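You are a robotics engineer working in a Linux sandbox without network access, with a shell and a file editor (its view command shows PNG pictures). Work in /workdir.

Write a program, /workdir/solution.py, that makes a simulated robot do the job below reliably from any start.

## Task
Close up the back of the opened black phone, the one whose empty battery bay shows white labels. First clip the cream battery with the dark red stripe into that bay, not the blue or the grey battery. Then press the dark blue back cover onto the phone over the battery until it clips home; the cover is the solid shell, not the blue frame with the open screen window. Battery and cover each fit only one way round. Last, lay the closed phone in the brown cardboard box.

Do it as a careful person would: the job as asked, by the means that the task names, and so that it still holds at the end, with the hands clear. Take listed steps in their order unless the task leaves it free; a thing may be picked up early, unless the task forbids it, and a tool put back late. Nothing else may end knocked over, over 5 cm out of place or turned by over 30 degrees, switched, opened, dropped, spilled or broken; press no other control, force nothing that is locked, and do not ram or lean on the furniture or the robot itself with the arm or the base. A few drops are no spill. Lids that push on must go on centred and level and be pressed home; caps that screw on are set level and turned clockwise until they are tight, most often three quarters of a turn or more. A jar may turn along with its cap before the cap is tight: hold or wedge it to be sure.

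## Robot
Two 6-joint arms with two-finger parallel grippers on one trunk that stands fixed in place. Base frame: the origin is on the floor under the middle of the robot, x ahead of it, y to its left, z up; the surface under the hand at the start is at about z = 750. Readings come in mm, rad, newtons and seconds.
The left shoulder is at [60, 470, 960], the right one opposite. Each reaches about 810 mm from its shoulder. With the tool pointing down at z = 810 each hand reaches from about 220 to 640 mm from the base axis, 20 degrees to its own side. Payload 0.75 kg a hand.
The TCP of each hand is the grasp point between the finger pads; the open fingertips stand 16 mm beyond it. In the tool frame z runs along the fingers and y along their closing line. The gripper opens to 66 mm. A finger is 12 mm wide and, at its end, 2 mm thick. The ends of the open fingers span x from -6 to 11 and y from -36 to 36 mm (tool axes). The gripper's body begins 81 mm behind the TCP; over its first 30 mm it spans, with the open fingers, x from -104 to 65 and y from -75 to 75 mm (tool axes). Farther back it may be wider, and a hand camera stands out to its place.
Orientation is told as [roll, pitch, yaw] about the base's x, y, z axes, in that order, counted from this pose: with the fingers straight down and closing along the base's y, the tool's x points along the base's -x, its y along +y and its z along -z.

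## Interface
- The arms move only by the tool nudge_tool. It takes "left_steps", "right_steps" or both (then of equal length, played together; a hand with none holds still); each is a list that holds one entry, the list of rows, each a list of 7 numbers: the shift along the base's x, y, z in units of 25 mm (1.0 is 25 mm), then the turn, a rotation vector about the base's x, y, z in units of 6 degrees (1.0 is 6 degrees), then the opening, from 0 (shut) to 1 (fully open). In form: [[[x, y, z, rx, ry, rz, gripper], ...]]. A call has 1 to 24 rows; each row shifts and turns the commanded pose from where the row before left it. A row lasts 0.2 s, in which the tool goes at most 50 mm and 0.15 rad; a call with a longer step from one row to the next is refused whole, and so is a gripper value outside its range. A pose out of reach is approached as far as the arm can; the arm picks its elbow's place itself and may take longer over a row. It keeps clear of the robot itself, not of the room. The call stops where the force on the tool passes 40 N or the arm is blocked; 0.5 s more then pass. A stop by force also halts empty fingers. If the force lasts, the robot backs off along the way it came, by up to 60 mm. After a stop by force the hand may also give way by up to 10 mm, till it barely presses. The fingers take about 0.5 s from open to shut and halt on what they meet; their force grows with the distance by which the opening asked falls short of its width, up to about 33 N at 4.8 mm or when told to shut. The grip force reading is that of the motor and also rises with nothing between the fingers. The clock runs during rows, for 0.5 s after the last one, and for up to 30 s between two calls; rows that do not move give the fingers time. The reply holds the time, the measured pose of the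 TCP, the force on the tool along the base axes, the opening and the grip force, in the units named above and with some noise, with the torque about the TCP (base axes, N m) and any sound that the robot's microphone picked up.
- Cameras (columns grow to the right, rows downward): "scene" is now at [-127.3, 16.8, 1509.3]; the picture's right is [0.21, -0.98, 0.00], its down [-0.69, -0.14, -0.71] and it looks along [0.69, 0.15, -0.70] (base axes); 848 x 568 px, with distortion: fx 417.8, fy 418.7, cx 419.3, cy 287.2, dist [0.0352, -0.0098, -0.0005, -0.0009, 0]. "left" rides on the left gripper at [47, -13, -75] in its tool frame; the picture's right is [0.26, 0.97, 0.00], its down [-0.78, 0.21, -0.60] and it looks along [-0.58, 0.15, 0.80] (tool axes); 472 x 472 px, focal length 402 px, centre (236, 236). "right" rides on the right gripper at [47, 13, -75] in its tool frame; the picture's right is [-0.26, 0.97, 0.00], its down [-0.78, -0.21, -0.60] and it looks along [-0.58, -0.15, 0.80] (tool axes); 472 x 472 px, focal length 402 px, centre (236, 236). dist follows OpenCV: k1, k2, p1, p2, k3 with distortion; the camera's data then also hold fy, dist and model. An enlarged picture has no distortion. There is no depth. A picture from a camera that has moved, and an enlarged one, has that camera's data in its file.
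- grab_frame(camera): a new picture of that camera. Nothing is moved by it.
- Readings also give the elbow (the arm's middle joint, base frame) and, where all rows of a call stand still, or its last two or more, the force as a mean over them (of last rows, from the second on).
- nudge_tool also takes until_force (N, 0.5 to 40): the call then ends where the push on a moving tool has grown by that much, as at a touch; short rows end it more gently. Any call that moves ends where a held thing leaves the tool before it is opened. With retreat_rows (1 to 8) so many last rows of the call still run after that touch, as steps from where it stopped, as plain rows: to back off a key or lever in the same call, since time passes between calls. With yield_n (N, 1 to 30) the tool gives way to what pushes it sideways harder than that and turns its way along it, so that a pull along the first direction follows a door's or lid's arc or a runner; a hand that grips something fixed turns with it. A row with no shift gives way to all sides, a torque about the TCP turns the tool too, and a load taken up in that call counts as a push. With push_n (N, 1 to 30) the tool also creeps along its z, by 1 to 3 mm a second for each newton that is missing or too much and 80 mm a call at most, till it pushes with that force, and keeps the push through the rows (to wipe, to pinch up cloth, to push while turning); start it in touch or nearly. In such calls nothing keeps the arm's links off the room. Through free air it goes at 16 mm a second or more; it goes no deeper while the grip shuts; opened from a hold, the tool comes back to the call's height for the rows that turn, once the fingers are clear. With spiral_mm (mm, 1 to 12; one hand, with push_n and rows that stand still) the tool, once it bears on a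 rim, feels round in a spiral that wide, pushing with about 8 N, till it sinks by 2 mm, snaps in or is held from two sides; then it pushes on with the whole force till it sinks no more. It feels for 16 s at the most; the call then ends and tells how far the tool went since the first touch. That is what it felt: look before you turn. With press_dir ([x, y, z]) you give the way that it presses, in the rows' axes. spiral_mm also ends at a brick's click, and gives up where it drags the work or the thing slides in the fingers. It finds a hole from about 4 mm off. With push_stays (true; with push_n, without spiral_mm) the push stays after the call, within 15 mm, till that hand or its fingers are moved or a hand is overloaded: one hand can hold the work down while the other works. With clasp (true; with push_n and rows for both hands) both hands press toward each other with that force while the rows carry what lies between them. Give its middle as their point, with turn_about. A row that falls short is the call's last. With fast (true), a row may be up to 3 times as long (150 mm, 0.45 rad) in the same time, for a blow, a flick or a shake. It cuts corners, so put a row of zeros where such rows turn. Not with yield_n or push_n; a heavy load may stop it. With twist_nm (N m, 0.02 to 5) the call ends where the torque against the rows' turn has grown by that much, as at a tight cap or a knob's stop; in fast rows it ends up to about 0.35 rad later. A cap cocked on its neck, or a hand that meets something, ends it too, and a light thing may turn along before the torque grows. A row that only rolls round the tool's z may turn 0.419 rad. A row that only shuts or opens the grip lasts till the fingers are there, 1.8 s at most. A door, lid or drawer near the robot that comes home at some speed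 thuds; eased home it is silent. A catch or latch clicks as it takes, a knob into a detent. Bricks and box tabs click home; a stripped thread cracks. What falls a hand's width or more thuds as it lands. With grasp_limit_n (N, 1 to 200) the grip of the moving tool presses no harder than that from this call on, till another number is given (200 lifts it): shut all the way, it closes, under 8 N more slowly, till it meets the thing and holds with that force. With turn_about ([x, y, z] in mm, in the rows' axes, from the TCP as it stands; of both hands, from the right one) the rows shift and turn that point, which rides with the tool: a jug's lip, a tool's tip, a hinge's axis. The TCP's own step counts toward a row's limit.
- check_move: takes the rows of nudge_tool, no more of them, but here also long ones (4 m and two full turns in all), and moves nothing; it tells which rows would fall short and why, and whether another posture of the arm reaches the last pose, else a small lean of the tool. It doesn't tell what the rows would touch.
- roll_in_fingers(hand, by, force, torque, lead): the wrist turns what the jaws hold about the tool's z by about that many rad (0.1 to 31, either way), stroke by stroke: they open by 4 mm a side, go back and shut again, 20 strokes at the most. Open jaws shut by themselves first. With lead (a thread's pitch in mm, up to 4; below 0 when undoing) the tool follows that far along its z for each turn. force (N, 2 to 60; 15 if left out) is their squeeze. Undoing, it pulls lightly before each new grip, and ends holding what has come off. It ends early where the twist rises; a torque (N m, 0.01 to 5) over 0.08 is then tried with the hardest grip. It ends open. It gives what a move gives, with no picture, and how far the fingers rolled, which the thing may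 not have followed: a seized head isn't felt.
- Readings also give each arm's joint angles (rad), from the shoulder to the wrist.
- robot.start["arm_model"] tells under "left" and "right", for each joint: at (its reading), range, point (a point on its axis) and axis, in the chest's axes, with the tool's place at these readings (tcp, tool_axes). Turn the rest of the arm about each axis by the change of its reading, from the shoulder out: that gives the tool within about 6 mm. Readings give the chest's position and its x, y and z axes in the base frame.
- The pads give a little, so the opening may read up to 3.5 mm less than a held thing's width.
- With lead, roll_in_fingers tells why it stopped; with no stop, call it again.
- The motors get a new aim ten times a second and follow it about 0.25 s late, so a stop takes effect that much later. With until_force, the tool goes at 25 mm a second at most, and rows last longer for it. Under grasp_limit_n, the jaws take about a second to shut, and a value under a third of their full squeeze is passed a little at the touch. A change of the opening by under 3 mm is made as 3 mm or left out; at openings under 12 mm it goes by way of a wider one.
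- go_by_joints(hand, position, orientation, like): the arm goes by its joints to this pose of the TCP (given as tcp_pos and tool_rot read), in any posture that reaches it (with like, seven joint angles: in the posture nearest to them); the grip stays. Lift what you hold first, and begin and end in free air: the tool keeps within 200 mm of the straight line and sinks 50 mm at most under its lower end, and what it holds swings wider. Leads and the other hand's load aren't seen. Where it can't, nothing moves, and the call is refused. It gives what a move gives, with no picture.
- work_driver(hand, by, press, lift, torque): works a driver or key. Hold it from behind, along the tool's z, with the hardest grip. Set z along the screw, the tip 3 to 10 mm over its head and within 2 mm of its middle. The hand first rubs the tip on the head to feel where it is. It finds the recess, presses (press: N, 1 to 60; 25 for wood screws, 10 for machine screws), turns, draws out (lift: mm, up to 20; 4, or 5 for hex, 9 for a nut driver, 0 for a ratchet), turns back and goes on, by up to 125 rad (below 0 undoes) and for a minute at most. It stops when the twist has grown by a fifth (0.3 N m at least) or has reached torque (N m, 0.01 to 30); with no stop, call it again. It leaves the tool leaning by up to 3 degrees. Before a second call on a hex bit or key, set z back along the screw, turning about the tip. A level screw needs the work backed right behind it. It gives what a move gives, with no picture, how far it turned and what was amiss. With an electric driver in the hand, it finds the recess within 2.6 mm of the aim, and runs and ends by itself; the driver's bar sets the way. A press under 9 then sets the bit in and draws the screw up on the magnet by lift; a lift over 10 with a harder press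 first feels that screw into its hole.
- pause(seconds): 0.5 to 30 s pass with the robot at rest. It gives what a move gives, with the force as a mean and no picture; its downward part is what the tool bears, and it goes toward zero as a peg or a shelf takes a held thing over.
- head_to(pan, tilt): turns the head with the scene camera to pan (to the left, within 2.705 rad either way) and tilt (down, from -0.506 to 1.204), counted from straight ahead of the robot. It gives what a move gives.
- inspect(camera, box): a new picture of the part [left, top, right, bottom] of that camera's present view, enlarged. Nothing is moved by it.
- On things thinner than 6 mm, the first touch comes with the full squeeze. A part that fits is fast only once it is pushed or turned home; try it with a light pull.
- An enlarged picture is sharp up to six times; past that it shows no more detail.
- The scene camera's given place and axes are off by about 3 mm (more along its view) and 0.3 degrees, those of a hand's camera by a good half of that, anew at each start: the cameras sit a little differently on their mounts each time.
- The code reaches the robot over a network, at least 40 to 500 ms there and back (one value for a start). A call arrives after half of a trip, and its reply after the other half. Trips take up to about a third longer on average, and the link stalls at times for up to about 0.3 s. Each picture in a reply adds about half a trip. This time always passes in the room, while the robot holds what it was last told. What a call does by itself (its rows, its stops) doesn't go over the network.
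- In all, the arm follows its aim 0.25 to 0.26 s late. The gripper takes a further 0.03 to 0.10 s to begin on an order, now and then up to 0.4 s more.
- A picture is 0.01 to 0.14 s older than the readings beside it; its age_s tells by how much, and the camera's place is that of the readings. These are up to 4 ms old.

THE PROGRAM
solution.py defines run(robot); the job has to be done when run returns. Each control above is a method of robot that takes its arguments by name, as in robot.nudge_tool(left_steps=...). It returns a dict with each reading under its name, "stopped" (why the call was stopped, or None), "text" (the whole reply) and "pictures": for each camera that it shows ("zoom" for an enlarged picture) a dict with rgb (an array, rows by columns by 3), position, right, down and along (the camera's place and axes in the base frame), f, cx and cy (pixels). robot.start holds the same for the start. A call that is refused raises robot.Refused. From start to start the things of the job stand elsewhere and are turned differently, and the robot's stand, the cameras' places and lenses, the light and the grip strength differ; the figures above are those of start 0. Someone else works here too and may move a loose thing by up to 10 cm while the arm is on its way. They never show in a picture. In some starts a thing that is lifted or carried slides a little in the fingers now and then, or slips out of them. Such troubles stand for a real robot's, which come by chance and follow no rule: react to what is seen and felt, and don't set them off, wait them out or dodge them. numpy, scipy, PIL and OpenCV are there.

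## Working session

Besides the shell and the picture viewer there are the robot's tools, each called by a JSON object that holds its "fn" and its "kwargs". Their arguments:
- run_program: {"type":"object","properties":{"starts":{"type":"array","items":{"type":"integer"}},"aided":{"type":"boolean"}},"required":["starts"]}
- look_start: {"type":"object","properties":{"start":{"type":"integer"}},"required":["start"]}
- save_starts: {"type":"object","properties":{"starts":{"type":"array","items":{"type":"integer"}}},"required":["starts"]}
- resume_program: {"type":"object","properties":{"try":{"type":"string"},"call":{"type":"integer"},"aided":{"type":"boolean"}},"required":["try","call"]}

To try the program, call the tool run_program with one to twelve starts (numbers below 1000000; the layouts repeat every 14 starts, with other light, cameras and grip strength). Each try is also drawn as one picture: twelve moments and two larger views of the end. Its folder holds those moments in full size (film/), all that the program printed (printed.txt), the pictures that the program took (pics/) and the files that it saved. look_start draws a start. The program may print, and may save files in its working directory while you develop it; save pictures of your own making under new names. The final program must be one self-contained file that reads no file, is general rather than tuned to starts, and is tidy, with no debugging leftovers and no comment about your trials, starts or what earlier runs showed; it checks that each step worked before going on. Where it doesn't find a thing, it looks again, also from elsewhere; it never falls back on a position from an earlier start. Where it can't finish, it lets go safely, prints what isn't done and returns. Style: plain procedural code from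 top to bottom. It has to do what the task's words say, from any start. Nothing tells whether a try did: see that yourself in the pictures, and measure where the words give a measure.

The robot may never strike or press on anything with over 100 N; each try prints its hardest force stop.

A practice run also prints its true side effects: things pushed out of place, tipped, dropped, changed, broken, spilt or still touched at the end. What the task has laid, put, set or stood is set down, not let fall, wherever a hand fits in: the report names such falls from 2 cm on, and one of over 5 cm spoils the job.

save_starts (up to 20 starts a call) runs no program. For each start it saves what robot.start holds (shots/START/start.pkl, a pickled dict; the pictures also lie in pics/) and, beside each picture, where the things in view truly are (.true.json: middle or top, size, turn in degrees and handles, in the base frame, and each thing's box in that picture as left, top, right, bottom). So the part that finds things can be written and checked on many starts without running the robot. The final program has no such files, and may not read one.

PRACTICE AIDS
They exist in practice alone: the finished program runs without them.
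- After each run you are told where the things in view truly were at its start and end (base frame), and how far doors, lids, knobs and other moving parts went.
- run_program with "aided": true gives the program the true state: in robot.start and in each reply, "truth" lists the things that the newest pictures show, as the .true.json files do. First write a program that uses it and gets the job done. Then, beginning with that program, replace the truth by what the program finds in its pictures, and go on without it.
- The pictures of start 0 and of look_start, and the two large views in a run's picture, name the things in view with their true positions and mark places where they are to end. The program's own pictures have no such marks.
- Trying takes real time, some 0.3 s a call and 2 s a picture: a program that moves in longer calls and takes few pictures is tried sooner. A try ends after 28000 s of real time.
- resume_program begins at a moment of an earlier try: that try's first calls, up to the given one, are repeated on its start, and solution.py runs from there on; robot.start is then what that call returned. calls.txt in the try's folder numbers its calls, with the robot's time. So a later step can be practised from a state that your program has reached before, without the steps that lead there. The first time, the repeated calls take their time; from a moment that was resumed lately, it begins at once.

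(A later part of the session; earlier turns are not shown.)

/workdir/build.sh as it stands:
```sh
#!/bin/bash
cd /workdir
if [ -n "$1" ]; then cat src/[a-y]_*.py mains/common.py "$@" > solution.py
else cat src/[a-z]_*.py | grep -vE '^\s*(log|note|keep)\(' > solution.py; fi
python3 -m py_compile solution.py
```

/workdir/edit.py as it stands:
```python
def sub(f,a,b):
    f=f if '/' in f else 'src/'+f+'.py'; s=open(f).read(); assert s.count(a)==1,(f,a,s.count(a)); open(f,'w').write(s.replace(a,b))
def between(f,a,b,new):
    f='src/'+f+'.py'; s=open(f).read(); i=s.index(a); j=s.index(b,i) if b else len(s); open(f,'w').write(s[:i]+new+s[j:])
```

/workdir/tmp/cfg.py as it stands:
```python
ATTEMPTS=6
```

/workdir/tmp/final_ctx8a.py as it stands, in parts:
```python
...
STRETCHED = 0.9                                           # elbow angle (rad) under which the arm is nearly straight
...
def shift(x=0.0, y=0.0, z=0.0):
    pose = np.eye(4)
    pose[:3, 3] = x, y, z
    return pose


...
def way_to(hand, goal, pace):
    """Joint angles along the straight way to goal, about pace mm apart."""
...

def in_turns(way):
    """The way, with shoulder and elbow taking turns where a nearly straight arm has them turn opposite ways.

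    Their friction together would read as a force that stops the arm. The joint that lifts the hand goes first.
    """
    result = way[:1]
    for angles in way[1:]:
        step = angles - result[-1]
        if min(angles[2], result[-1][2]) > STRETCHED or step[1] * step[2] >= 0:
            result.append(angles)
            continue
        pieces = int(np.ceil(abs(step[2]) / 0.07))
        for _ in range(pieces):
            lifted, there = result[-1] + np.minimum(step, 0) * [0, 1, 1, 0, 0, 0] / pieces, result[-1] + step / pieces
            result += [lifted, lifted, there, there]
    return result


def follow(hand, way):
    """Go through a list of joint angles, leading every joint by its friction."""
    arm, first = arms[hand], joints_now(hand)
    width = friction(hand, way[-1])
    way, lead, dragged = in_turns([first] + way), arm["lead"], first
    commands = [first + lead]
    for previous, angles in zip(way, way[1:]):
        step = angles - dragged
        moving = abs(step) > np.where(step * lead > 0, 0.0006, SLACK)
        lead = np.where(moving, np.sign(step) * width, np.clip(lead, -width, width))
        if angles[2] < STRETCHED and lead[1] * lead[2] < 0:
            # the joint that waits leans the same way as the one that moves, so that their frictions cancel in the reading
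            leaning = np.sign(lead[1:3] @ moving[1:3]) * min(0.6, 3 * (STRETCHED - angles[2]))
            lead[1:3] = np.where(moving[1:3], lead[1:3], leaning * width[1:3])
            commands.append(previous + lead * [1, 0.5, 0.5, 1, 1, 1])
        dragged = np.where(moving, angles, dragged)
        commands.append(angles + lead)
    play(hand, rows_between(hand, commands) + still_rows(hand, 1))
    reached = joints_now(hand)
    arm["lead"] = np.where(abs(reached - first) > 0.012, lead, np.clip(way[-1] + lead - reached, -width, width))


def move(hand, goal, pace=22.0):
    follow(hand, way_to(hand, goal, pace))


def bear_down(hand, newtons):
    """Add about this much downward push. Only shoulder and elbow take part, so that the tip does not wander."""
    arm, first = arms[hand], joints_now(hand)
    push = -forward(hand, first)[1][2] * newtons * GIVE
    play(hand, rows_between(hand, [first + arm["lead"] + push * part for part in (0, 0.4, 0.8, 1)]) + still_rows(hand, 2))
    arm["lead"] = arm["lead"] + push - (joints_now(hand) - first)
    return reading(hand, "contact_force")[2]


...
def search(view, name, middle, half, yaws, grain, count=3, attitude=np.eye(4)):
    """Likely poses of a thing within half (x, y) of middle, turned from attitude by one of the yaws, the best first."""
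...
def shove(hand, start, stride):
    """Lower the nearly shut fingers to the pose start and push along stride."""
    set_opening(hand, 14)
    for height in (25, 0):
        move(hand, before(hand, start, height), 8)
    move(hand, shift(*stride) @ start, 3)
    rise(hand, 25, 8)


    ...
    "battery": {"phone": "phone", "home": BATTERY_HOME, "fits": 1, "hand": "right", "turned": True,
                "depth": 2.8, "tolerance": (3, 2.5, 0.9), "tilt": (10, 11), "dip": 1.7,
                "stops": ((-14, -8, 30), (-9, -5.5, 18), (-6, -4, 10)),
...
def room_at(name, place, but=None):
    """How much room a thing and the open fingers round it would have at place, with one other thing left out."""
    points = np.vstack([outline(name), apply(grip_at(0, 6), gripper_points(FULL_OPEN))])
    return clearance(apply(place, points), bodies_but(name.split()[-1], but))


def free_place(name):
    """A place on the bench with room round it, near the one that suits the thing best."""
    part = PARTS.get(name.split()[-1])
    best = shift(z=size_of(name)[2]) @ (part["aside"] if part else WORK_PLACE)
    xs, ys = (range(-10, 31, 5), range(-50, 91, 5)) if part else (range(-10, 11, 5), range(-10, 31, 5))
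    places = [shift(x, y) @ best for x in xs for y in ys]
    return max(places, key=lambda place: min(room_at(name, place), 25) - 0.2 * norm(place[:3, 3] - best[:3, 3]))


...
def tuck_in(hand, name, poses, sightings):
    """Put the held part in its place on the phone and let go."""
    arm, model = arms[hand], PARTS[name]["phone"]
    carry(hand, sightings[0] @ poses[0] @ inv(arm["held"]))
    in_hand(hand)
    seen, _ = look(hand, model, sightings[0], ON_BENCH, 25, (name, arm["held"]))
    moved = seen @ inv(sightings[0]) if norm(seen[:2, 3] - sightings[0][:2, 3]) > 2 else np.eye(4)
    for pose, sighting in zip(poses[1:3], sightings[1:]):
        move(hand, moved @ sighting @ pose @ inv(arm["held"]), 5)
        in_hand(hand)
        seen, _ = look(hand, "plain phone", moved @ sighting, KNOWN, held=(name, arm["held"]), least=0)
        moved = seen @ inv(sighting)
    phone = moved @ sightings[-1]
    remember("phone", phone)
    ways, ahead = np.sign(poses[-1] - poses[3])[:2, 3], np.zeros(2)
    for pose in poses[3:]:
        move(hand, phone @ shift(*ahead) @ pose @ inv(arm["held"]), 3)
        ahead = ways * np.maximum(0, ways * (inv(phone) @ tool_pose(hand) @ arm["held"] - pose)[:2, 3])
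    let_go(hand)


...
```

```bash
cd /workdir && cat > /tmp/e.py <<'E'
from edit import *
sub('f_job','"dip": 1.7','"dip": 2.5')
sub('a_motion','''def in_turns(way):
    """The way, with shoulder and elbow taking turns where a nearly straight arm has them turn opposite ways.
''','''def in_turns(way, stretched):
    """The way, with shoulder and elbow taking turns where a nearly straight arm has them turn opposite ways.
''')
sub('a_motion','result[-1][2]) > STRETCHED or','result[-1][2]) > stretched or')
sub('a_motion','def follow(hand, way):','def follow(hand, way, stretched=STRETCHED):')
sub('a_motion','in_turns([first] + way)','in_turns([first] + way, stretched)')
sub('a_motion','if angles[2] < STRETCHED and','if angles[2] < stretched and')
sub('a_motion','3 * (STRETCHED - angles[2])','3 * (stretched - angles[2])')
sub('a_motion','''def bear_down(''','''def glide(hand, goal):
    """A slow move in touch with the work, which keeps its height even with the arm fairly straight."""
    follow(hand, way_to(hand, goal, 3), STRETCHED - 0.15)


def bear_down(''')
sub('e_handling','    move(hand, shift(*stride) @ start, 3)','    glide(hand, shift(*stride) @ start)')
sub('f_job','move(hand, phone @ shift(*ahead) @ pose @ inv(arm["held"]), 3)','glide(hand, phone @ shift(*ahead) @ pose @ inv(arm["held"]))')
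sub('f_job','''    return max(places, key=lambda place: min(room_at(name, place), 25) - 0.2''','''    return max(places, key=lambda place: min(room_at(name, place), 25 if part else 17) - 0.2''')
E
PYTHONPATH=. python3 /tmp/e.py; python3 - <<'E'
import glob,re,numpy as np
rows=[]
for f in glob.glob('/workdir/runs/0[34]*/trace.txt'):
    for l in open(f):
        m=re.search(r'q\[(.*?)\] p\[(.*?)\] F\[(.*?)\]',l)
        q=eval(m.group(1)); F=eval(m.group(3)); rows.append((q[2],np.linalg.norm(F),'STOP' in l))
r=np.array(rows)
for a in np.arange(.6,1.25,.05):
    s=r[(r[:,0]>=a)&(r[:,0]<a+.05)]
    if len(s): print(round(a,2),len(s),np.percentile(s[:,1],[50,90,99,100]).round(),int(s[:,2].sum()))
E
python3 mock.py 13 1 | cut -c1-200; sed -i 's/startswith((.!!.,.swing.,.push.,.laying.)+((.lay out.,) if over else ()))/startswith(("!!","swing","push","lay out"))/' mock.py; python3 mock.py 13 1 0| cut -c1-200
```

```text
0.6 18 [11. 27. 32. 33.] 1
0.65 28 [10. 29. 30. 30.] 3
0.7 78 [14. 27. 32. 32.] 4
0.75 71 [11. 25. 34. 38.] 0
0.8 96 [11. 24. 28. 33.] 0
0.85 115 [ 9. 22. 31. 34.] 0
0.9 110 [10. 27. 30. 33.] 0
0.95 217 [19. 26. 31. 38.] 0
1.0 211 [16. 26. 32. 34.] 1
1.05 309 [19. 24. 27. 29.] 0
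1.1 342 [16. 24. 27. 34.] 3
1.15 554 [15. 23. 26. 28.] 0
1.2 371 [17. 24. 26. 30.] 2
13  172 elbow 0.91 laying left [ 11  8 -47 -8] 0 [0.941, 1.044, 0.91, -0.468, 0.907, -2.046] | !! Done.
1  172 elbow 0.88 laying left [-19  0 -47 178] 15 [0.732, 1.072, 0.874, -0.472, 0.822, -2.181] | !! Done.
13  172 elbow 0.91 lay out phone right [280  0 760 -90] [-42.  0.  10.4] | !! Done.
1  172 elbow 0.88 lay out phone left [280 -30 760 -90] [ 3.2 0. 10.4] | !! Done.
0  175 elbow 0.78 lay out phone right [280 -30 760 -90] [ 3.2 0. 10.4] | !! Done.
```

```bash
cd /workdir && cat > /tmp/e.py <<'E'
from edit import *
sub('f_job','25 if part else 17','25')
E
PYTHONPATH=. python3 /tmp/e.py; ./build.sh mains/slips.py tmp/cfg.py
```

```text
(no output)
```

{"fn": "run_program", "kwargs": {"starts": [29,33,35,41,59,60], "aided": true}}

```text
start 29: the program ran to its end; ended at 770 s after 479 calls; force stops 2, the hardest at 40 N; side effects: spool was pushed out of place; picture: runs/049_start29/film.png
truly, at the start (base frame, mm): opened keypad phone middle [285.0, 116.0, 756.0], turned 105.0 degrees; box for repaired phones top [615.0, 85.0, 752.0], turned 90.0 degrees; cream phone battery middle [400.0, -50.0, 788.0], turned 90.0 degrees; small transformer middle [404.0, -51.0, 767.0], turned 90.0 degrees; phone back cover middle [400.0, 200.0, 781.0], turned 90.0 degrees; hot air station plug middle [510.0, 400.0, 783.0], turned 90.0 degrees; hot air heat knob middle [469.0, -202.0, 808.0], turned to -0.0 degrees (shut -120.0, open 120.0); solder wire spool middle [416.0, 200.0, 763.0], turned 90.0 degrees; hot air switch middle [474.0, -245.0, 807.0], turned to 12.0 degrees (shut 12.0, open -12.0); grey phone battery middle [545.0, 250.0, 753.0], turned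 172.0 degrees; hot air station middle [545.0, -216.0, 817.0], turned -90.0 degrees; charging hub plug middle [510.0, 497.0, 783.0], turned 90.0 degrees; hot air station flex middle [513.0, 168.0, 757.0]; hot air handpiece middle [584.0, -138.0, 795.0], turned -180.0 degrees; blue phone battery middle [605.0, 225.0, 753.0], turned -160.0 degrees; hot air cradle middle [593.0, -138.0, 780.0], turned 90.0 degrees
truly, at the end (base frame, mm): opened keypad phone middle [616.0, 112.0, 759.0], turned -90.0 degrees; box for repaired phones top [615.0, 85.0, 752.0], turned 90.0 degrees; hot air switch middle [474.0, -245.0, 807.0], turned to 12.0 degrees (shut 12.0, open -12.0); green flux lid middle [330.0, 530.0, 771.0], turned 90.0 degrees; hot air heat knob middle [469.0, -202.0, 808.0], turned to -0.0 degrees (shut -120.0, open 120.0); flux jar middle [330.0, 530.0, 762.0], turned 90.0 degrees; hot air station plug middle [510.0, 400.0, 783.0], turned 90.0 degrees; hot air station middle [545.0, -216.0, 817.0], turned -90.0 degrees; grey phone battery middle [545.0, 250.0, 753.0], turned 172.0 degrees; small transformer middle [404.0, -50.0, 767.0], turned 90.0 degrees; hot air station flex middle [516.0, 168.0, 757.0]; solder wire spool middle [463.0, 84.0, 765.0], turned 107.0 degrees; parts tray middle [330.0, 650.0, 759.0], turned 90.0 degrees; black phone charger middle [510.0, 594.0, 792.0], turned 90.0 degrees; blue phone battery middle [605.0, 225.0, 753.0], turned -160.0 degrees; hot air handpiece middle [584.0, -138.0, 795.0], turned -180.0 degrees
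truly, parts that move: hot air heat knob turns from -120 (shut) to 120 (open) degrees: -0 at the start, -0 to -0 on the way, -0 at the end; hot air switch turns from 12 (shut) to -12 (open) degrees: 12 at the start, 12 to 12 on the way, 12 at the end; tweezer leg turns from 0 (shut) to 3 (open) degrees: -0 at the start, -0 to -0 on the way, -0 at the end

start 33: the program ran to its end; ended at 528 s after 306 calls; force stops 0; side effects: none; picture: runs/049_start33/film.png
truly, at the start (base frame, mm): opened keypad phone middle [358.0, -4.0, 756.0], turned 58.0 degrees; box for repaired phones top [532.0, -66.0, 752.0], turned 85.0 degrees; phone back cover middle [350.0, 100.0, 781.0], turned 90.0 degrees; solder wire spool middle [366.0, 100.0, 763.0], turned 90.0 degrees; cream phone battery middle [350.0, -150.0, 788.0], turned 90.0 degrees; hot air station flex middle [463.0, 68.0, 757.0]; small transformer middle [354.0, -151.0, 767.0], turned 90.0 degrees; hot air heat knob middle [419.0, -302.0, 808.0], turned to -0.0 degrees (shut -120.0, open 120.0); grey phone battery middle [495.0, 150.0, 753.0], turned 172.0 degrees; hot air station plug middle [460.0, 300.0, 783.0], turned 90.0 degrees; hot air switch middle [424.0, -345.0, 807.0], turned to 12.0 degrees (shut 12.0, open -12.0); hot air station middle [495.0, -316.0, 817.0], turned -90.0 degrees; blue phone battery middle [555.0, 125.0, 753.0], turned -160.0 degrees; hot air handpiece middle [534.0, -238.0, 795.0], turned -180.0 degrees; box for repaired phones middle [532.0, -66.0, 780.0], turned 85.0 degrees; charging hub plug middle [460.0, 397.0, 783.0], turned 90.0 degrees
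truly, at the end (base frame, mm): opened keypad phone middle [543.0, -76.0, 759.0], turned 88.0 degrees; box for repaired phones top [532.0, -66.0, 752.0], turned 85.0 degrees; green flux lid middle [280.0, 430.0, 771.0], turned 90.0 degrees; flux jar middle [280.0, 430.0, 762.0], turned 90.0 degrees; hot air heat knob middle [419.0, -302.0, 808.0], turned to -0.0 degrees (shut -120.0, open 120.0); hot air switch middle [424.0, -345.0, 807.0], turned to 12.0 degrees (shut 12.0, open -12.0); hot air station plug middle [460.0, 300.0, 783.0], turned 90.0 degrees; charging hub plug middle [460.0, 397.0, 783.0], turned 90.0 degrees; hot air station middle [495.0, -316.0, 817.0], turned -90.0 degrees; small transformer middle [354.0, -150.0, 767.0], turned 90.0 degrees; parts tray middle [280.0, 550.0, 759.0], turned 90.0 degrees; black phone charger middle [460.0, 494.0, 792.0], turned 90.0 degrees; solder wire spool middle [366.0, 100.0, 763.0], turned 90.0 degrees; hot air handpiece middle [534.0, -238.0, 795.0], turned -180.0 degrees; hot air cradle middle [543.0, -238.0, 780.0], turned 90.0 degrees; grey phone battery middle [495.0, 150.0, 753.0], turned 172.0 degrees
truly, parts that move: hot air heat knob turns from -120 (shut) to 120 (open) degrees: -0 at the start, -0 to -0 on the way, -0 at the end; hot air switch turns from 12 (shut) to -12 (open) degrees: 12 at the start, 12 to 12 on the way, 12 at the end

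start 35: the program ran to its end; ended at 606 s after 327 calls; force stops 0; side effects: none; picture: runs/049_start35/film.png
truly, at the start (base frame, mm): opened keypad phone middle [319.0, 0.0, 756.0], turned -130.0 degrees; box for repaired phones top [554.0, 12.0, 752.0], turned -3.0 degrees; phone back cover middle [350.0, 150.0, 781.0], turned 90.0 degrees; cream phone battery middle [350.0, -100.0, 788.0], turned 90.0 degrees; hot air heat knob middle [419.0, -252.0, 808.0], turned to -0.0 degrees (shut -120.0, open 120.0); solder wire spool middle [366.0, 150.0, 763.0], turned 90.0 degrees; small transformer middle [354.0, -101.0, 767.0], turned 90.0 degrees; hot air switch middle [424.0, -295.0, 807.0], turned to 12.0 degrees (shut 12.0, open -12.0); hot air station middle [495.0, -266.0, 817.0], turned -90.0 degrees; hot air station flex middle [463.0, 118.0, 757.0]; grey phone battery middle [495.0, 200.0, 753.0], turned 172.0 degrees; hot air handpiece middle [534.0, -188.0, 795.0], turned -180.0 degrees; hot air station plug middle [460.0, 350.0, 783.0], turned 90.0 degrees; hot air cradle middle [543.0, -188.0, 780.0], turned 90.0 degrees; blue phone battery middle [555.0, 175.0, 753.0], turned -160.0 degrees; box for repaired phones middle [554.0, 12.0, 780.0], turned -3.0 degrees
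truly, at the end (base frame, mm): opened keypad phone middle [548.0, 12.0, 759.0], turned -99.0 degrees; box for repaired phones top [553.0, 12.0, 752.0], turned -3.0 degrees; hot air switch middle [424.0, -295.0, 807.0], turned to 12.0 degrees (shut 12.0, open -12.0); hot air heat knob middle [419.0, -252.0, 808.0], turned to -0.0 degrees (shut -120.0, open 120.0); green flux lid middle [280.0, 480.0, 771.0], turned 90.0 degrees; flux jar middle [280.0, 480.0, 762.0], turned 90.0 degrees; hot air station plug middle [460.0, 350.0, 783.0], turned 90.0 degrees; solder wire spool middle [366.0, 150.0, 763.0], turned 90.0 degrees; hot air station middle [495.0, -266.0, 817.0], turned -90.0 degrees; charging hub plug middle [460.0, 447.0, 783.0], turned 90.0 degrees; small transformer middle [354.0, -100.0, 767.0], turned 90.0 degrees; parts tray middle [280.0, 600.0, 759.0], turned 90.0 degrees; grey phone battery middle [495.0, 200.0, 753.0], turned 172.0 degrees; hot air station flex middle [463.0, 118.0, 757.0]; hot air handpiece middle [534.0, -188.0, 795.0], turned -180.0 degrees; hot air cradle middle [543.0, -188.0, 780.0], turned 90.0 degrees
truly, parts that move: hot air heat knob turns from -120 (shut) to 120 (open) degrees: -0 at the start, -0 to -0 on the way, -0 at the end; hot air switch turns from 12 (shut) to -12 (open) degrees: 12 at the start, 12 to 12 on the way, 12 at the end

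start 41: the program ran to its end; ended at 568 s after 341 calls; force stops 0; side effects: none; picture: runs/049_start41/film.png
truly, at the start (base frame, mm): opened keypad phone middle [330.0, 14.0, 756.0], turned 89.0 degrees; box for repaired phones top [505.0, 11.0, 757.0], turned -87.0 degrees; phone back cover middle [350.0, 200.0, 781.0], turned 90.0 degrees; solder wire spool middle [366.0, 200.0, 763.0], turned 90.0 degrees; hot air station flex middle [465.0, 167.0, 760.0]; cream phone battery middle [350.0, -50.0, 788.0], turned 90.0 degrees; grey phone battery middle [495.0, 250.0, 753.0], turned 172.0 degrees; small transformer middle [354.0, -51.0, 767.0], turned 90.0 degrees; hot air station plug middle [460.0, 400.0, 783.0], turned 90.0 degrees; blue phone battery middle [555.0, 225.0, 753.0], turned -160.0 degrees; hot air heat knob middle [419.0, -202.0, 808.0], turned to -0.0 degrees (shut -120.0, open 120.0); box for repaired phones middle [506.0, 11.0, 785.0], turned -87.0 degrees; hot air switch middle [424.0, -245.0, 807.0], turned to 12.0 degrees (shut 12.0, open -12.0); cream socket adaptor middle [689.0, 283.0, 841.0], turned 80.0 degrees; hot air station middle [495.0, -216.0, 817.0], turned -90.0 degrees; charging hub plug middle [460.0, 497.0, 783.0], turned 90.0 degrees
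truly, at the end (base frame, mm): opened keypad phone middle [502.0, 25.0, 762.0], turned -86.0 degrees; box for repaired phones top [504.0, 9.0, 756.0], turned -86.0 degrees; hot air switch middle [424.0, -245.0, 807.0], turned to 12.0 degrees (shut 12.0, open -12.0); solder wire spool middle [366.0, 200.0, 763.0], turned 90.0 degrees; hot air heat knob middle [419.0, -202.0, 808.0], turned to -0.0 degrees (shut -120.0, open 120.0); hot air station plug middle [460.0, 400.0, 783.0], turned 90.0 degrees; green flux lid middle [280.0, 530.0, 771.0], turned 90.0 degrees; flux jar middle [280.0, 530.0, 762.0], turned 90.0 degrees; hot air station middle [495.0, -216.0, 817.0], turned -90.0 degrees; charging hub plug middle [460.0, 497.0, 783.0], turned 90.0 degrees; grey phone battery middle [495.0, 250.0, 753.0], turned 172.0 degrees; hot air station flex middle [462.0, 166.0, 759.0]; small transformer middle [355.0, -51.0, 767.0], turned 90.0 degrees; black phone charger middle [460.0, 594.0, 792.0], turned 90.0 degrees; blue phone battery middle [555.0, 225.0, 753.0], turned -160.0 degrees; hot air handpiece middle [534.0, -138.0, 795.0], turned -180.0 degrees
truly, parts that move: hot air heat knob turns from -120 (shut) to 120 (open) degrees: -0 at the start, -0 to -0 on the way, -0 at the end; hot air switch turns from 12 (shut) to -12 (open) degrees: 12 at the start, 12 to 12 on the way, 12 at the end; meter stand turns from 74 (shut) to 0 (open) degrees: 0 at the start, 0 to 0 on the way, 0 at the end

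start 59: the program ran to its end; ended at 924 s after 404 calls; force stops 0; side effects: battery tipped; picture: runs/049_start59/film.png
truly, at the start (base frame, mm): opened keypad phone middle [313.0, 17.0, 756.0], turned 64.0 degrees; box for repaired phones top [581.0, -29.0, 752.0], turned 102.0 degrees; phone back cover middle [350.0, 150.0, 781.0], turned 90.0 degrees; cream phone battery middle [350.0, -100.0, 788.0], turned 90.0 degrees; solder wire spool middle [366.0, 150.0, 763.0], turned 90.0 degrees; hot air heat knob middle [419.0, -252.0, 808.0], turned to -0.0 degrees (shut -120.0, open 120.0); small transformer middle [354.0, -101.0, 767.0], turned 90.0 degrees; hot air switch middle [424.0, -295.0, 807.0], turned to 12.0 degrees (shut 12.0, open -12.0); hot air station middle [495.0, -266.0, 817.0], turned -90.0 degrees; hot air station flex middle [463.0, 118.0, 757.0]; grey phone battery middle [495.0, 200.0, 753.0], turned 172.0 degrees; hot air handpiece middle [534.0, -188.0, 795.0], turned -180.0 degrees; hot air station plug middle [460.0, 350.0, 783.0], turned 90.0 degrees; hot air cradle middle [543.0, -188.0, 780.0], turned 90.0 degrees; blue phone battery middle [555.0, 175.0, 753.0], turned -160.0 degrees; box for repaired phones middle [581.0, -29.0, 780.0], turned 102.0 degrees
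truly, at the end (base frame, mm): opened keypad phone middle [274.0, -32.0, 756.0], turned -3.0 degrees; box for repaired phones top [581.0, -29.0, 752.0], turned 102.0 degrees; hot air switch middle [424.0, -295.0, 807.0], turned to 12.0 degrees (shut 12.0, open -12.0); hot air heat knob middle [419.0, -252.0, 808.0], turned to -0.0 degrees (shut -120.0, open 120.0); green flux lid middle [280.0, 480.0, 771.0], turned 90.0 degrees; cream phone battery middle [271.0, -185.0, 753.0], turned -151.0 degrees; flux jar middle [280.0, 480.0, 762.0], turned 90.0 degrees; hot air station plug middle [460.0, 350.0, 783.0], turned 90.0 degrees; phone back cover middle [350.0, 150.0, 781.0], turned 90.0 degrees; hot air station middle [495.0, -266.0, 817.0], turned -90.0 degrees; solder wire spool middle [366.0, 150.0, 763.0], turned 90.0 degrees; charging hub plug middle [460.0, 447.0, 783.0], turned 90.0 degrees; small transformer middle [355.0, -100.0, 767.0], turned 90.0 degrees; black phone charger middle [460.0, 544.0, 792.0], turned 90.0 degrees; parts tray middle [280.0, 600.0, 759.0], turned 90.0 degrees; grey phone battery middle [495.0, 200.0, 753.0], turned 172.0 degrees
truly, parts that move: hot air heat knob turns from -120 (shut) to 120 (open) degrees: -0 at the start, -0 to -0 on the way, -0 at the end; hot air switch turns from 12 (shut) to -12 (open) degrees: 12 at the start, 12 to 12 on the way, 12 at the end

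start 60: the program ran to its end; ended at 864 s after 501 calls; force stops 0; side effects: none; picture: runs/049_start60/film.png
truly, at the start (base frame, mm): opened keypad phone middle [313.0, 2.0, 756.0], turned 72.0 degrees; box for repaired phones top [520.0, -27.0, 758.0], turned 76.0 degrees; cream phone battery middle [350.0, -100.0, 788.0], turned 90.0 degrees; hot air heat knob middle [419.0, -252.0, 808.0], turned to -0.0 degrees (shut -120.0, open 120.0); small transformer middle [354.0, -101.0, 767.0], turned 90.0 degrees; phone back cover middle [350.0, 150.0, 781.0], turned 90.0 degrees; hot air switch middle [424.0, -295.0, 807.0], turned to 12.0 degrees (shut 12.0, open -12.0); solder wire spool middle [366.0, 150.0, 763.0], turned 90.0 degrees; hot air station middle [495.0, -266.0, 817.0], turned -90.0 degrees; hot air station flex middle [462.0, 116.0, 758.0]; hot air handpiece middle [534.0, -188.0, 795.0], turned -180.0 degrees; grey phone battery middle [495.0, 200.0, 753.0], turned 172.0 degrees; box for repaired phones middle [522.0, -28.0, 785.0], turned 76.0 degrees; hot air cradle middle [543.0, -188.0, 780.0], turned 90.0 degrees; hot air station plug middle [460.0, 350.0, 783.0], turned 90.0 degrees; blue phone battery middle [555.0, 175.0, 753.0], turned -160.0 degrees
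truly, at the end (base frame, mm): opened keypad phone middle [540.0, -41.0, 761.0], turned -23.0 degrees; box for repaired phones top [521.0, -29.0, 756.0], turned 74.0 degrees; hot air switch middle [424.0, -295.0, 807.0], turned to 12.0 degrees (shut 12.0, open -12.0); green flux lid middle [280.0, 480.0, 771.0], turned 90.0 degrees; hot air heat knob middle [419.0, -252.0, 808.0], turned to -0.0 degrees (shut -120.0, open 120.0); flux jar middle [280.0, 480.0, 762.0], turned 90.0 degrees; hot air station plug middle [460.0, 350.0, 783.0], turned 90.0 degrees; hot air station middle [495.0, -266.0, 817.0], turned -90.0 degrees; solder wire spool middle [366.0, 150.0, 763.0], turned 90.0 degrees; small transformer middle [355.0, -101.0, 767.0], turned 90.0 degrees; parts tray middle [280.0, 600.0, 759.0], turned 90.0 degrees; grey phone battery middle [495.0, 200.0, 753.0], turned 172.0 degrees; hot air station flex middle [462.0, 117.0, 758.0]; hot air handpiece middle [534.0, -188.0, 795.0], turned -180.0 degrees; hot air cradle middle [543.0, -188.0, 780.0], turned 90.0 degrees; blue phone battery middle [555.0, 175.0, 753.0], turned -160.0 degrees
truly, parts that move: hot air heat knob turns from -120 (shut) to 120 (open) degrees: -0 at the start, -0 to -0 on the way, -0 at the end; hot air switch turns from 12 (shut) to -12 (open) degrees: 12 at the start, 12 to 12 on the way, 12 at the end
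```

```bash
cd /workdir && ls && wc -l src/*.py mains/*.py && ls runs | tail -20
```

```text
__pycache__
ba2.py
ba3.py
ba4.py
ba5.py
ba6.py
ba_finger.py
ba_finger2.py
ba_phone.py
build.sh
dev.py
edit.py
fric.py
fric2.py
kin.py
last.sh
lib.py
mains
mock.py
mont.py
mt.py
pics
runs
shots
shots.py
show.sh
solution.py
src
start0
sum.py
sum.sh
t_box.py
t_box2.py
t_col.py
t_cov.py
t_edge.py
t_fing.py
t_grip.py
t_lay.py
t_lean.py
t_reach.py
t_reh.py
t_reh2.py
t_reh3.py
t_res.py
t_stiff.py
t_survey.py
t_survey2.py
t_swing.py
t_swing2.py
t_tum.py
tmp
tv.py
vis.py
   280 src/a_motion.py
   258 src/b_vision.py
    83 src/c_room.py
   172 src/d_seeing.py
   356 src/e_handling.py
   322 src/f_job.py
    61 src/g_run.py
    13 src/z_run.py
    39 mains/bat1.py
    24 mains/bat2.py
     4 mains/box1.py
    66 mains/common.py
    14 mains/cov1.py
    14 mains/cov2.py
    14 mains/drag.py
     8 mains/false1.py
    10 mains/false2.py
    41 mains/fine_test.py
    13 mains/flip.py
    49 mains/flow1.py
     6 mains/flow2.py
     2 mains/full.py
    27 mains/joint_test.py
    20 mains/motion_test.py
    31 mains/noise_test.py
    16 mains/orbit.py
     3 mains/peek.py
    11 mains/peek2.py
    15 mains/press1.py
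    23 mains/probe.py
     4 mains/res.py
     2 mains/res2.py
     6 mains/seat1.py
    31 mains/shape.py
    20 mains/slips.py
    29 mains/stretch.py
    17 mains/survey_data.py
  2104 total
045_start33
045_start35
045_start41
046_start33
047_start42
047_start45
048_start42
048_start47
048_start49
048_start50
048_start53
048_start55
048_start57
048_start58
049_start29
049_start33
049_start35
049_start41
049_start59
049_start60
```

```bash
cd /workdir && cat sum.py && python3 sum.py 049 12
```

```text
import sys,glob,re
lim=int(sys.argv[2]) if len(sys.argv)>2 else 9
for d in sorted(glob.glob(f'/workdir/runs/{sys.argv[1]}*')):
    L=open(d+'/out.txt').read().split('\n'); out=[]; n=0
    for l in L:
        m=re.search(r'#\s?(\d+)',l); n=m.group(1) if m and ('[' in l) else n
        if not re.search(r'SEAT|BYSTANDER|Trouble|TRUTH|Not done|EXIT|CRASH|Error|lies|heard: [^s]|calibrated .* 0\.[0-7]',l): continue
        l=re.sub(r' +',' ',l.replace(' rpy ',' ')); l=l.replace('[ ','[').replace(' ]',']')
        l=re.sub(r'Trouble while trying to [^:]*:',f'! #{n}',l); l=re.sub(r'the (left|right) arm was stopped: stopped in row \d+ \(\w+ hand\):',r'\1 STOP',l); l=re.sub(r'; the command.*','',l)
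        l=l.replace('the held thing left the tool','SLIP').replace(' yaw ',' y').replace(' tilt ',' t').replace('.]',']').replace('. ',' ')
        if l.startswith(' SEAT'):
            l=re.sub(r'SEAT cover \[[^]]*\] \[[^]]*\]','SEAT cover',l)
            if 'battery' in l and out and out[-1].startswith(l[:11]): continue
        if 'TRUTH' in l:
            if any(l==o for o in out): continue
        elif out and re.sub(r'#\d+','',l)==re.sub(r'#\d+','',out[-1]): continue
        out.append(l)
    print('==',d[14:],open(d+'/calls.txt').read().strip().split('\n')[-1][:14],'reach:',sum('out of reach' in l for l in L),'troubles:',sum('Trouble' in l for l in L),'DONE' if 'Done.' in L else 'NOT DONE')
    for l in out[:lim]: print(l[:135])
== 049_start29 479 770.0 s nu reach: 0 troubles: 7 DONE
! #28 left STOP SLIP
 TRUTH phone[282, 90, 756] y-12 t1 battery[400, -50, 788] y0 t0 cover[400, 200, 781] y0 t0
! #95 FORCED SLIP
 TRUTH phone[286, -23, 756] y-90 t1 battery[339, -43, 753] y-1 t180 cover[400, 200, 781] y0 t0
! #119 right STOP SLIP
 TRUTH phone[277, -23, 756] y-94 t1 battery[318, -75, 759] y-35 t167 cover[400, 200, 781] y0 t0
 SEAT battery [0.4 -0.1 1.6] [-0 -3.7 0.5] true [0 1 2] y0 t1
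! #259 FORCED SLIP
 TRUTH phone[278, -20, 756] y-94 t1 battery[277, -42, 758] y-94 t1 cover[370, 170, 767] y-22 t33
 BYSTANDER solder wire spool # 275 [416 200 763 90] -> [401 161 763 93]
 BYSTANDER solder wire spool # 276 [401 161 763 93] -> [400 154 764 93]
 BYSTANDER solder wire spool # 300 [400 154 764 93] -> [402 150 764 94]
== 049_start33 306 527.6 s nu reach: 0 troubles: 2 DONE
! #61 FORCED SLIP
 TRUTH phone[278, -34, 756] y-89 t1 cover[350, 100, 781] y0 t0 battery[289, -105, 760] y-40 t14
 SEAT battery [-0.3 -0.1 0.5] [0 -3.1 0.6] true [-0 -1 2] y1 t1
! #173 FORCED SLIP
 TRUTH phone[279, -32, 756] y-89 t1 cover[297, 78, 755] y-44 t2 battery[280, -54, 758] y-88 t1
 SEAT cover [1.2 0] true [-0 -1 2] y-0 t1
 SEAT cover [1.2 -0] true [-1 0 2] y-0 t1
 lies [9.1 1.6 -52.4] [-1.2 -0.7 94]
== 049_start35 327 606.0 s nu reach: 0 troubles: 2 DONE
! #63 FORCED SLIP
 TRUTH phone[267, -18, 756] y-90 t1 cover[350, 150, 781] y0 t0 battery[307, -106, 753] y-71 t0
 SEAT battery [0.6 -0.1 1.8] [0.7 -3.3 -0.2] true [0 0 2] y0 t1
! #190 FORCED SLIP
 TRUTH phone[269, -14, 756] y-90 t1 cover[259, 72, 760] y-91 t6 battery[269, -35, 758] y-90 t1
 SEAT cover [-1.9 0.1] true [0 0 2] y-1 t1
 SEAT cover [-0.1 0.2] true [0 0 2] y-1 t1
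 lies [8.7 5.9 -44] [-0.5 1.5 -6.3]
== 049_start41 341 567.9 s nu reach: 0 troubles: 2 DONE
! #63 FORCED SLIP
 TRUTH phone[278, 0, 756] y-91 t1 cover[350, 200, 781] y0 t0 battery[309, -57, 759] y-98 t24
 SEAT battery [-0.1 -0.3 0.8] [-0.6 -3.3 0.3] true [0 -0 2] y0 t1
! #208 FORCED SLIP
 TRUTH phone[276, 2, 756] y-93 t1 cover[267, 28, 763] y-92 t10 battery[275, -20, 758] y-92 t1
 SEAT cover [0.7 -0.4] true [1 1 2] y0 t1
 SEAT cover [0.8 -0.3] true [-1 -0 2] y0 t1
 BYSTANDER box for repaired phones # 329 [506 11 785 -87] -> [502 11 783 -87]
 BYSTANDER box for repaired phones # 333 [502 11 783 -87] -> [505 9 783 -86]
 lies [-18.7 -2.7 -42.7] [0.7 3.1 -88.5]
== 049_start59 404 923.8 s nu reach: 0 troubles: 6 NOT DONE
! #62 FORCED SLIP
 TRUTH phone[274, -31, 756] y-91 t1 cover[350, 150, 781] y0 t0 battery[293, -132, 753] y-255 t180
! #92 right STOP SLIP
 TRUTH phone[274, -31, 756] y-91 t1 cover[350, 150, 781] y0 t0 battery[276, -179, 753] y-246 t180
! #237 the battery is nowhere to be seen
 TRUTH phone[274, -31, 756] y-91 t1 cover[350, 150, 781] y0 t0 battery[269, -184, 753] y-241 t180
! #279 the tumbled battery is not where the right hand expects it
! #316 the battery is nowhere to be seen
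 SEAT battery [2.8 -0.2 5.5] [0.1 -7.2 -1.2] true [0 -1 5] y179 t173
! #393 the battery did not clip in
 TRUTH phone[274, -32, 756] y-93 t1 cover[350, 150, 781] y0 t0 battery[271, -185, 753] y-241 t180
Not done: clip the battery into the phone
== 049_start60 501 864.1 s nu reach: 24 troubles: 5 DONE
! #28 right STOP SLIP
 TRUTH phone[295, -13, 756] y-49 t1 battery[350, -100, 788] y0 t0 cover[350, 150, 781] y0 t0
! #89 FORCED SLIP
 TRUTH phone[269, -32, 756] y-91 t1 battery[301, -91, 776] y-41 t25 cover[350, 150, 781] y0 t0
! #160 the fingers do not come to the right place at the battery
 SEAT battery [0.1 -0.1 0.9] [-0 -3.1 0.4] true [0 0 2] y0 t1
! #371 FORCED SLIP
 TRUTH phone[271, -31, 756] y-90 t1 battery[271, -53, 758] y-90 t1 cover[259, 3, 762] y-89 t10
 SEAT cover [-1.5 0.4] true [0 0 2] y0 t1
 SEAT cover [-1.5 0.5] true [0 0 2] y0 t1
 lies [9.4 9.2 -48.7] [-1.6 0 -9.4]
```

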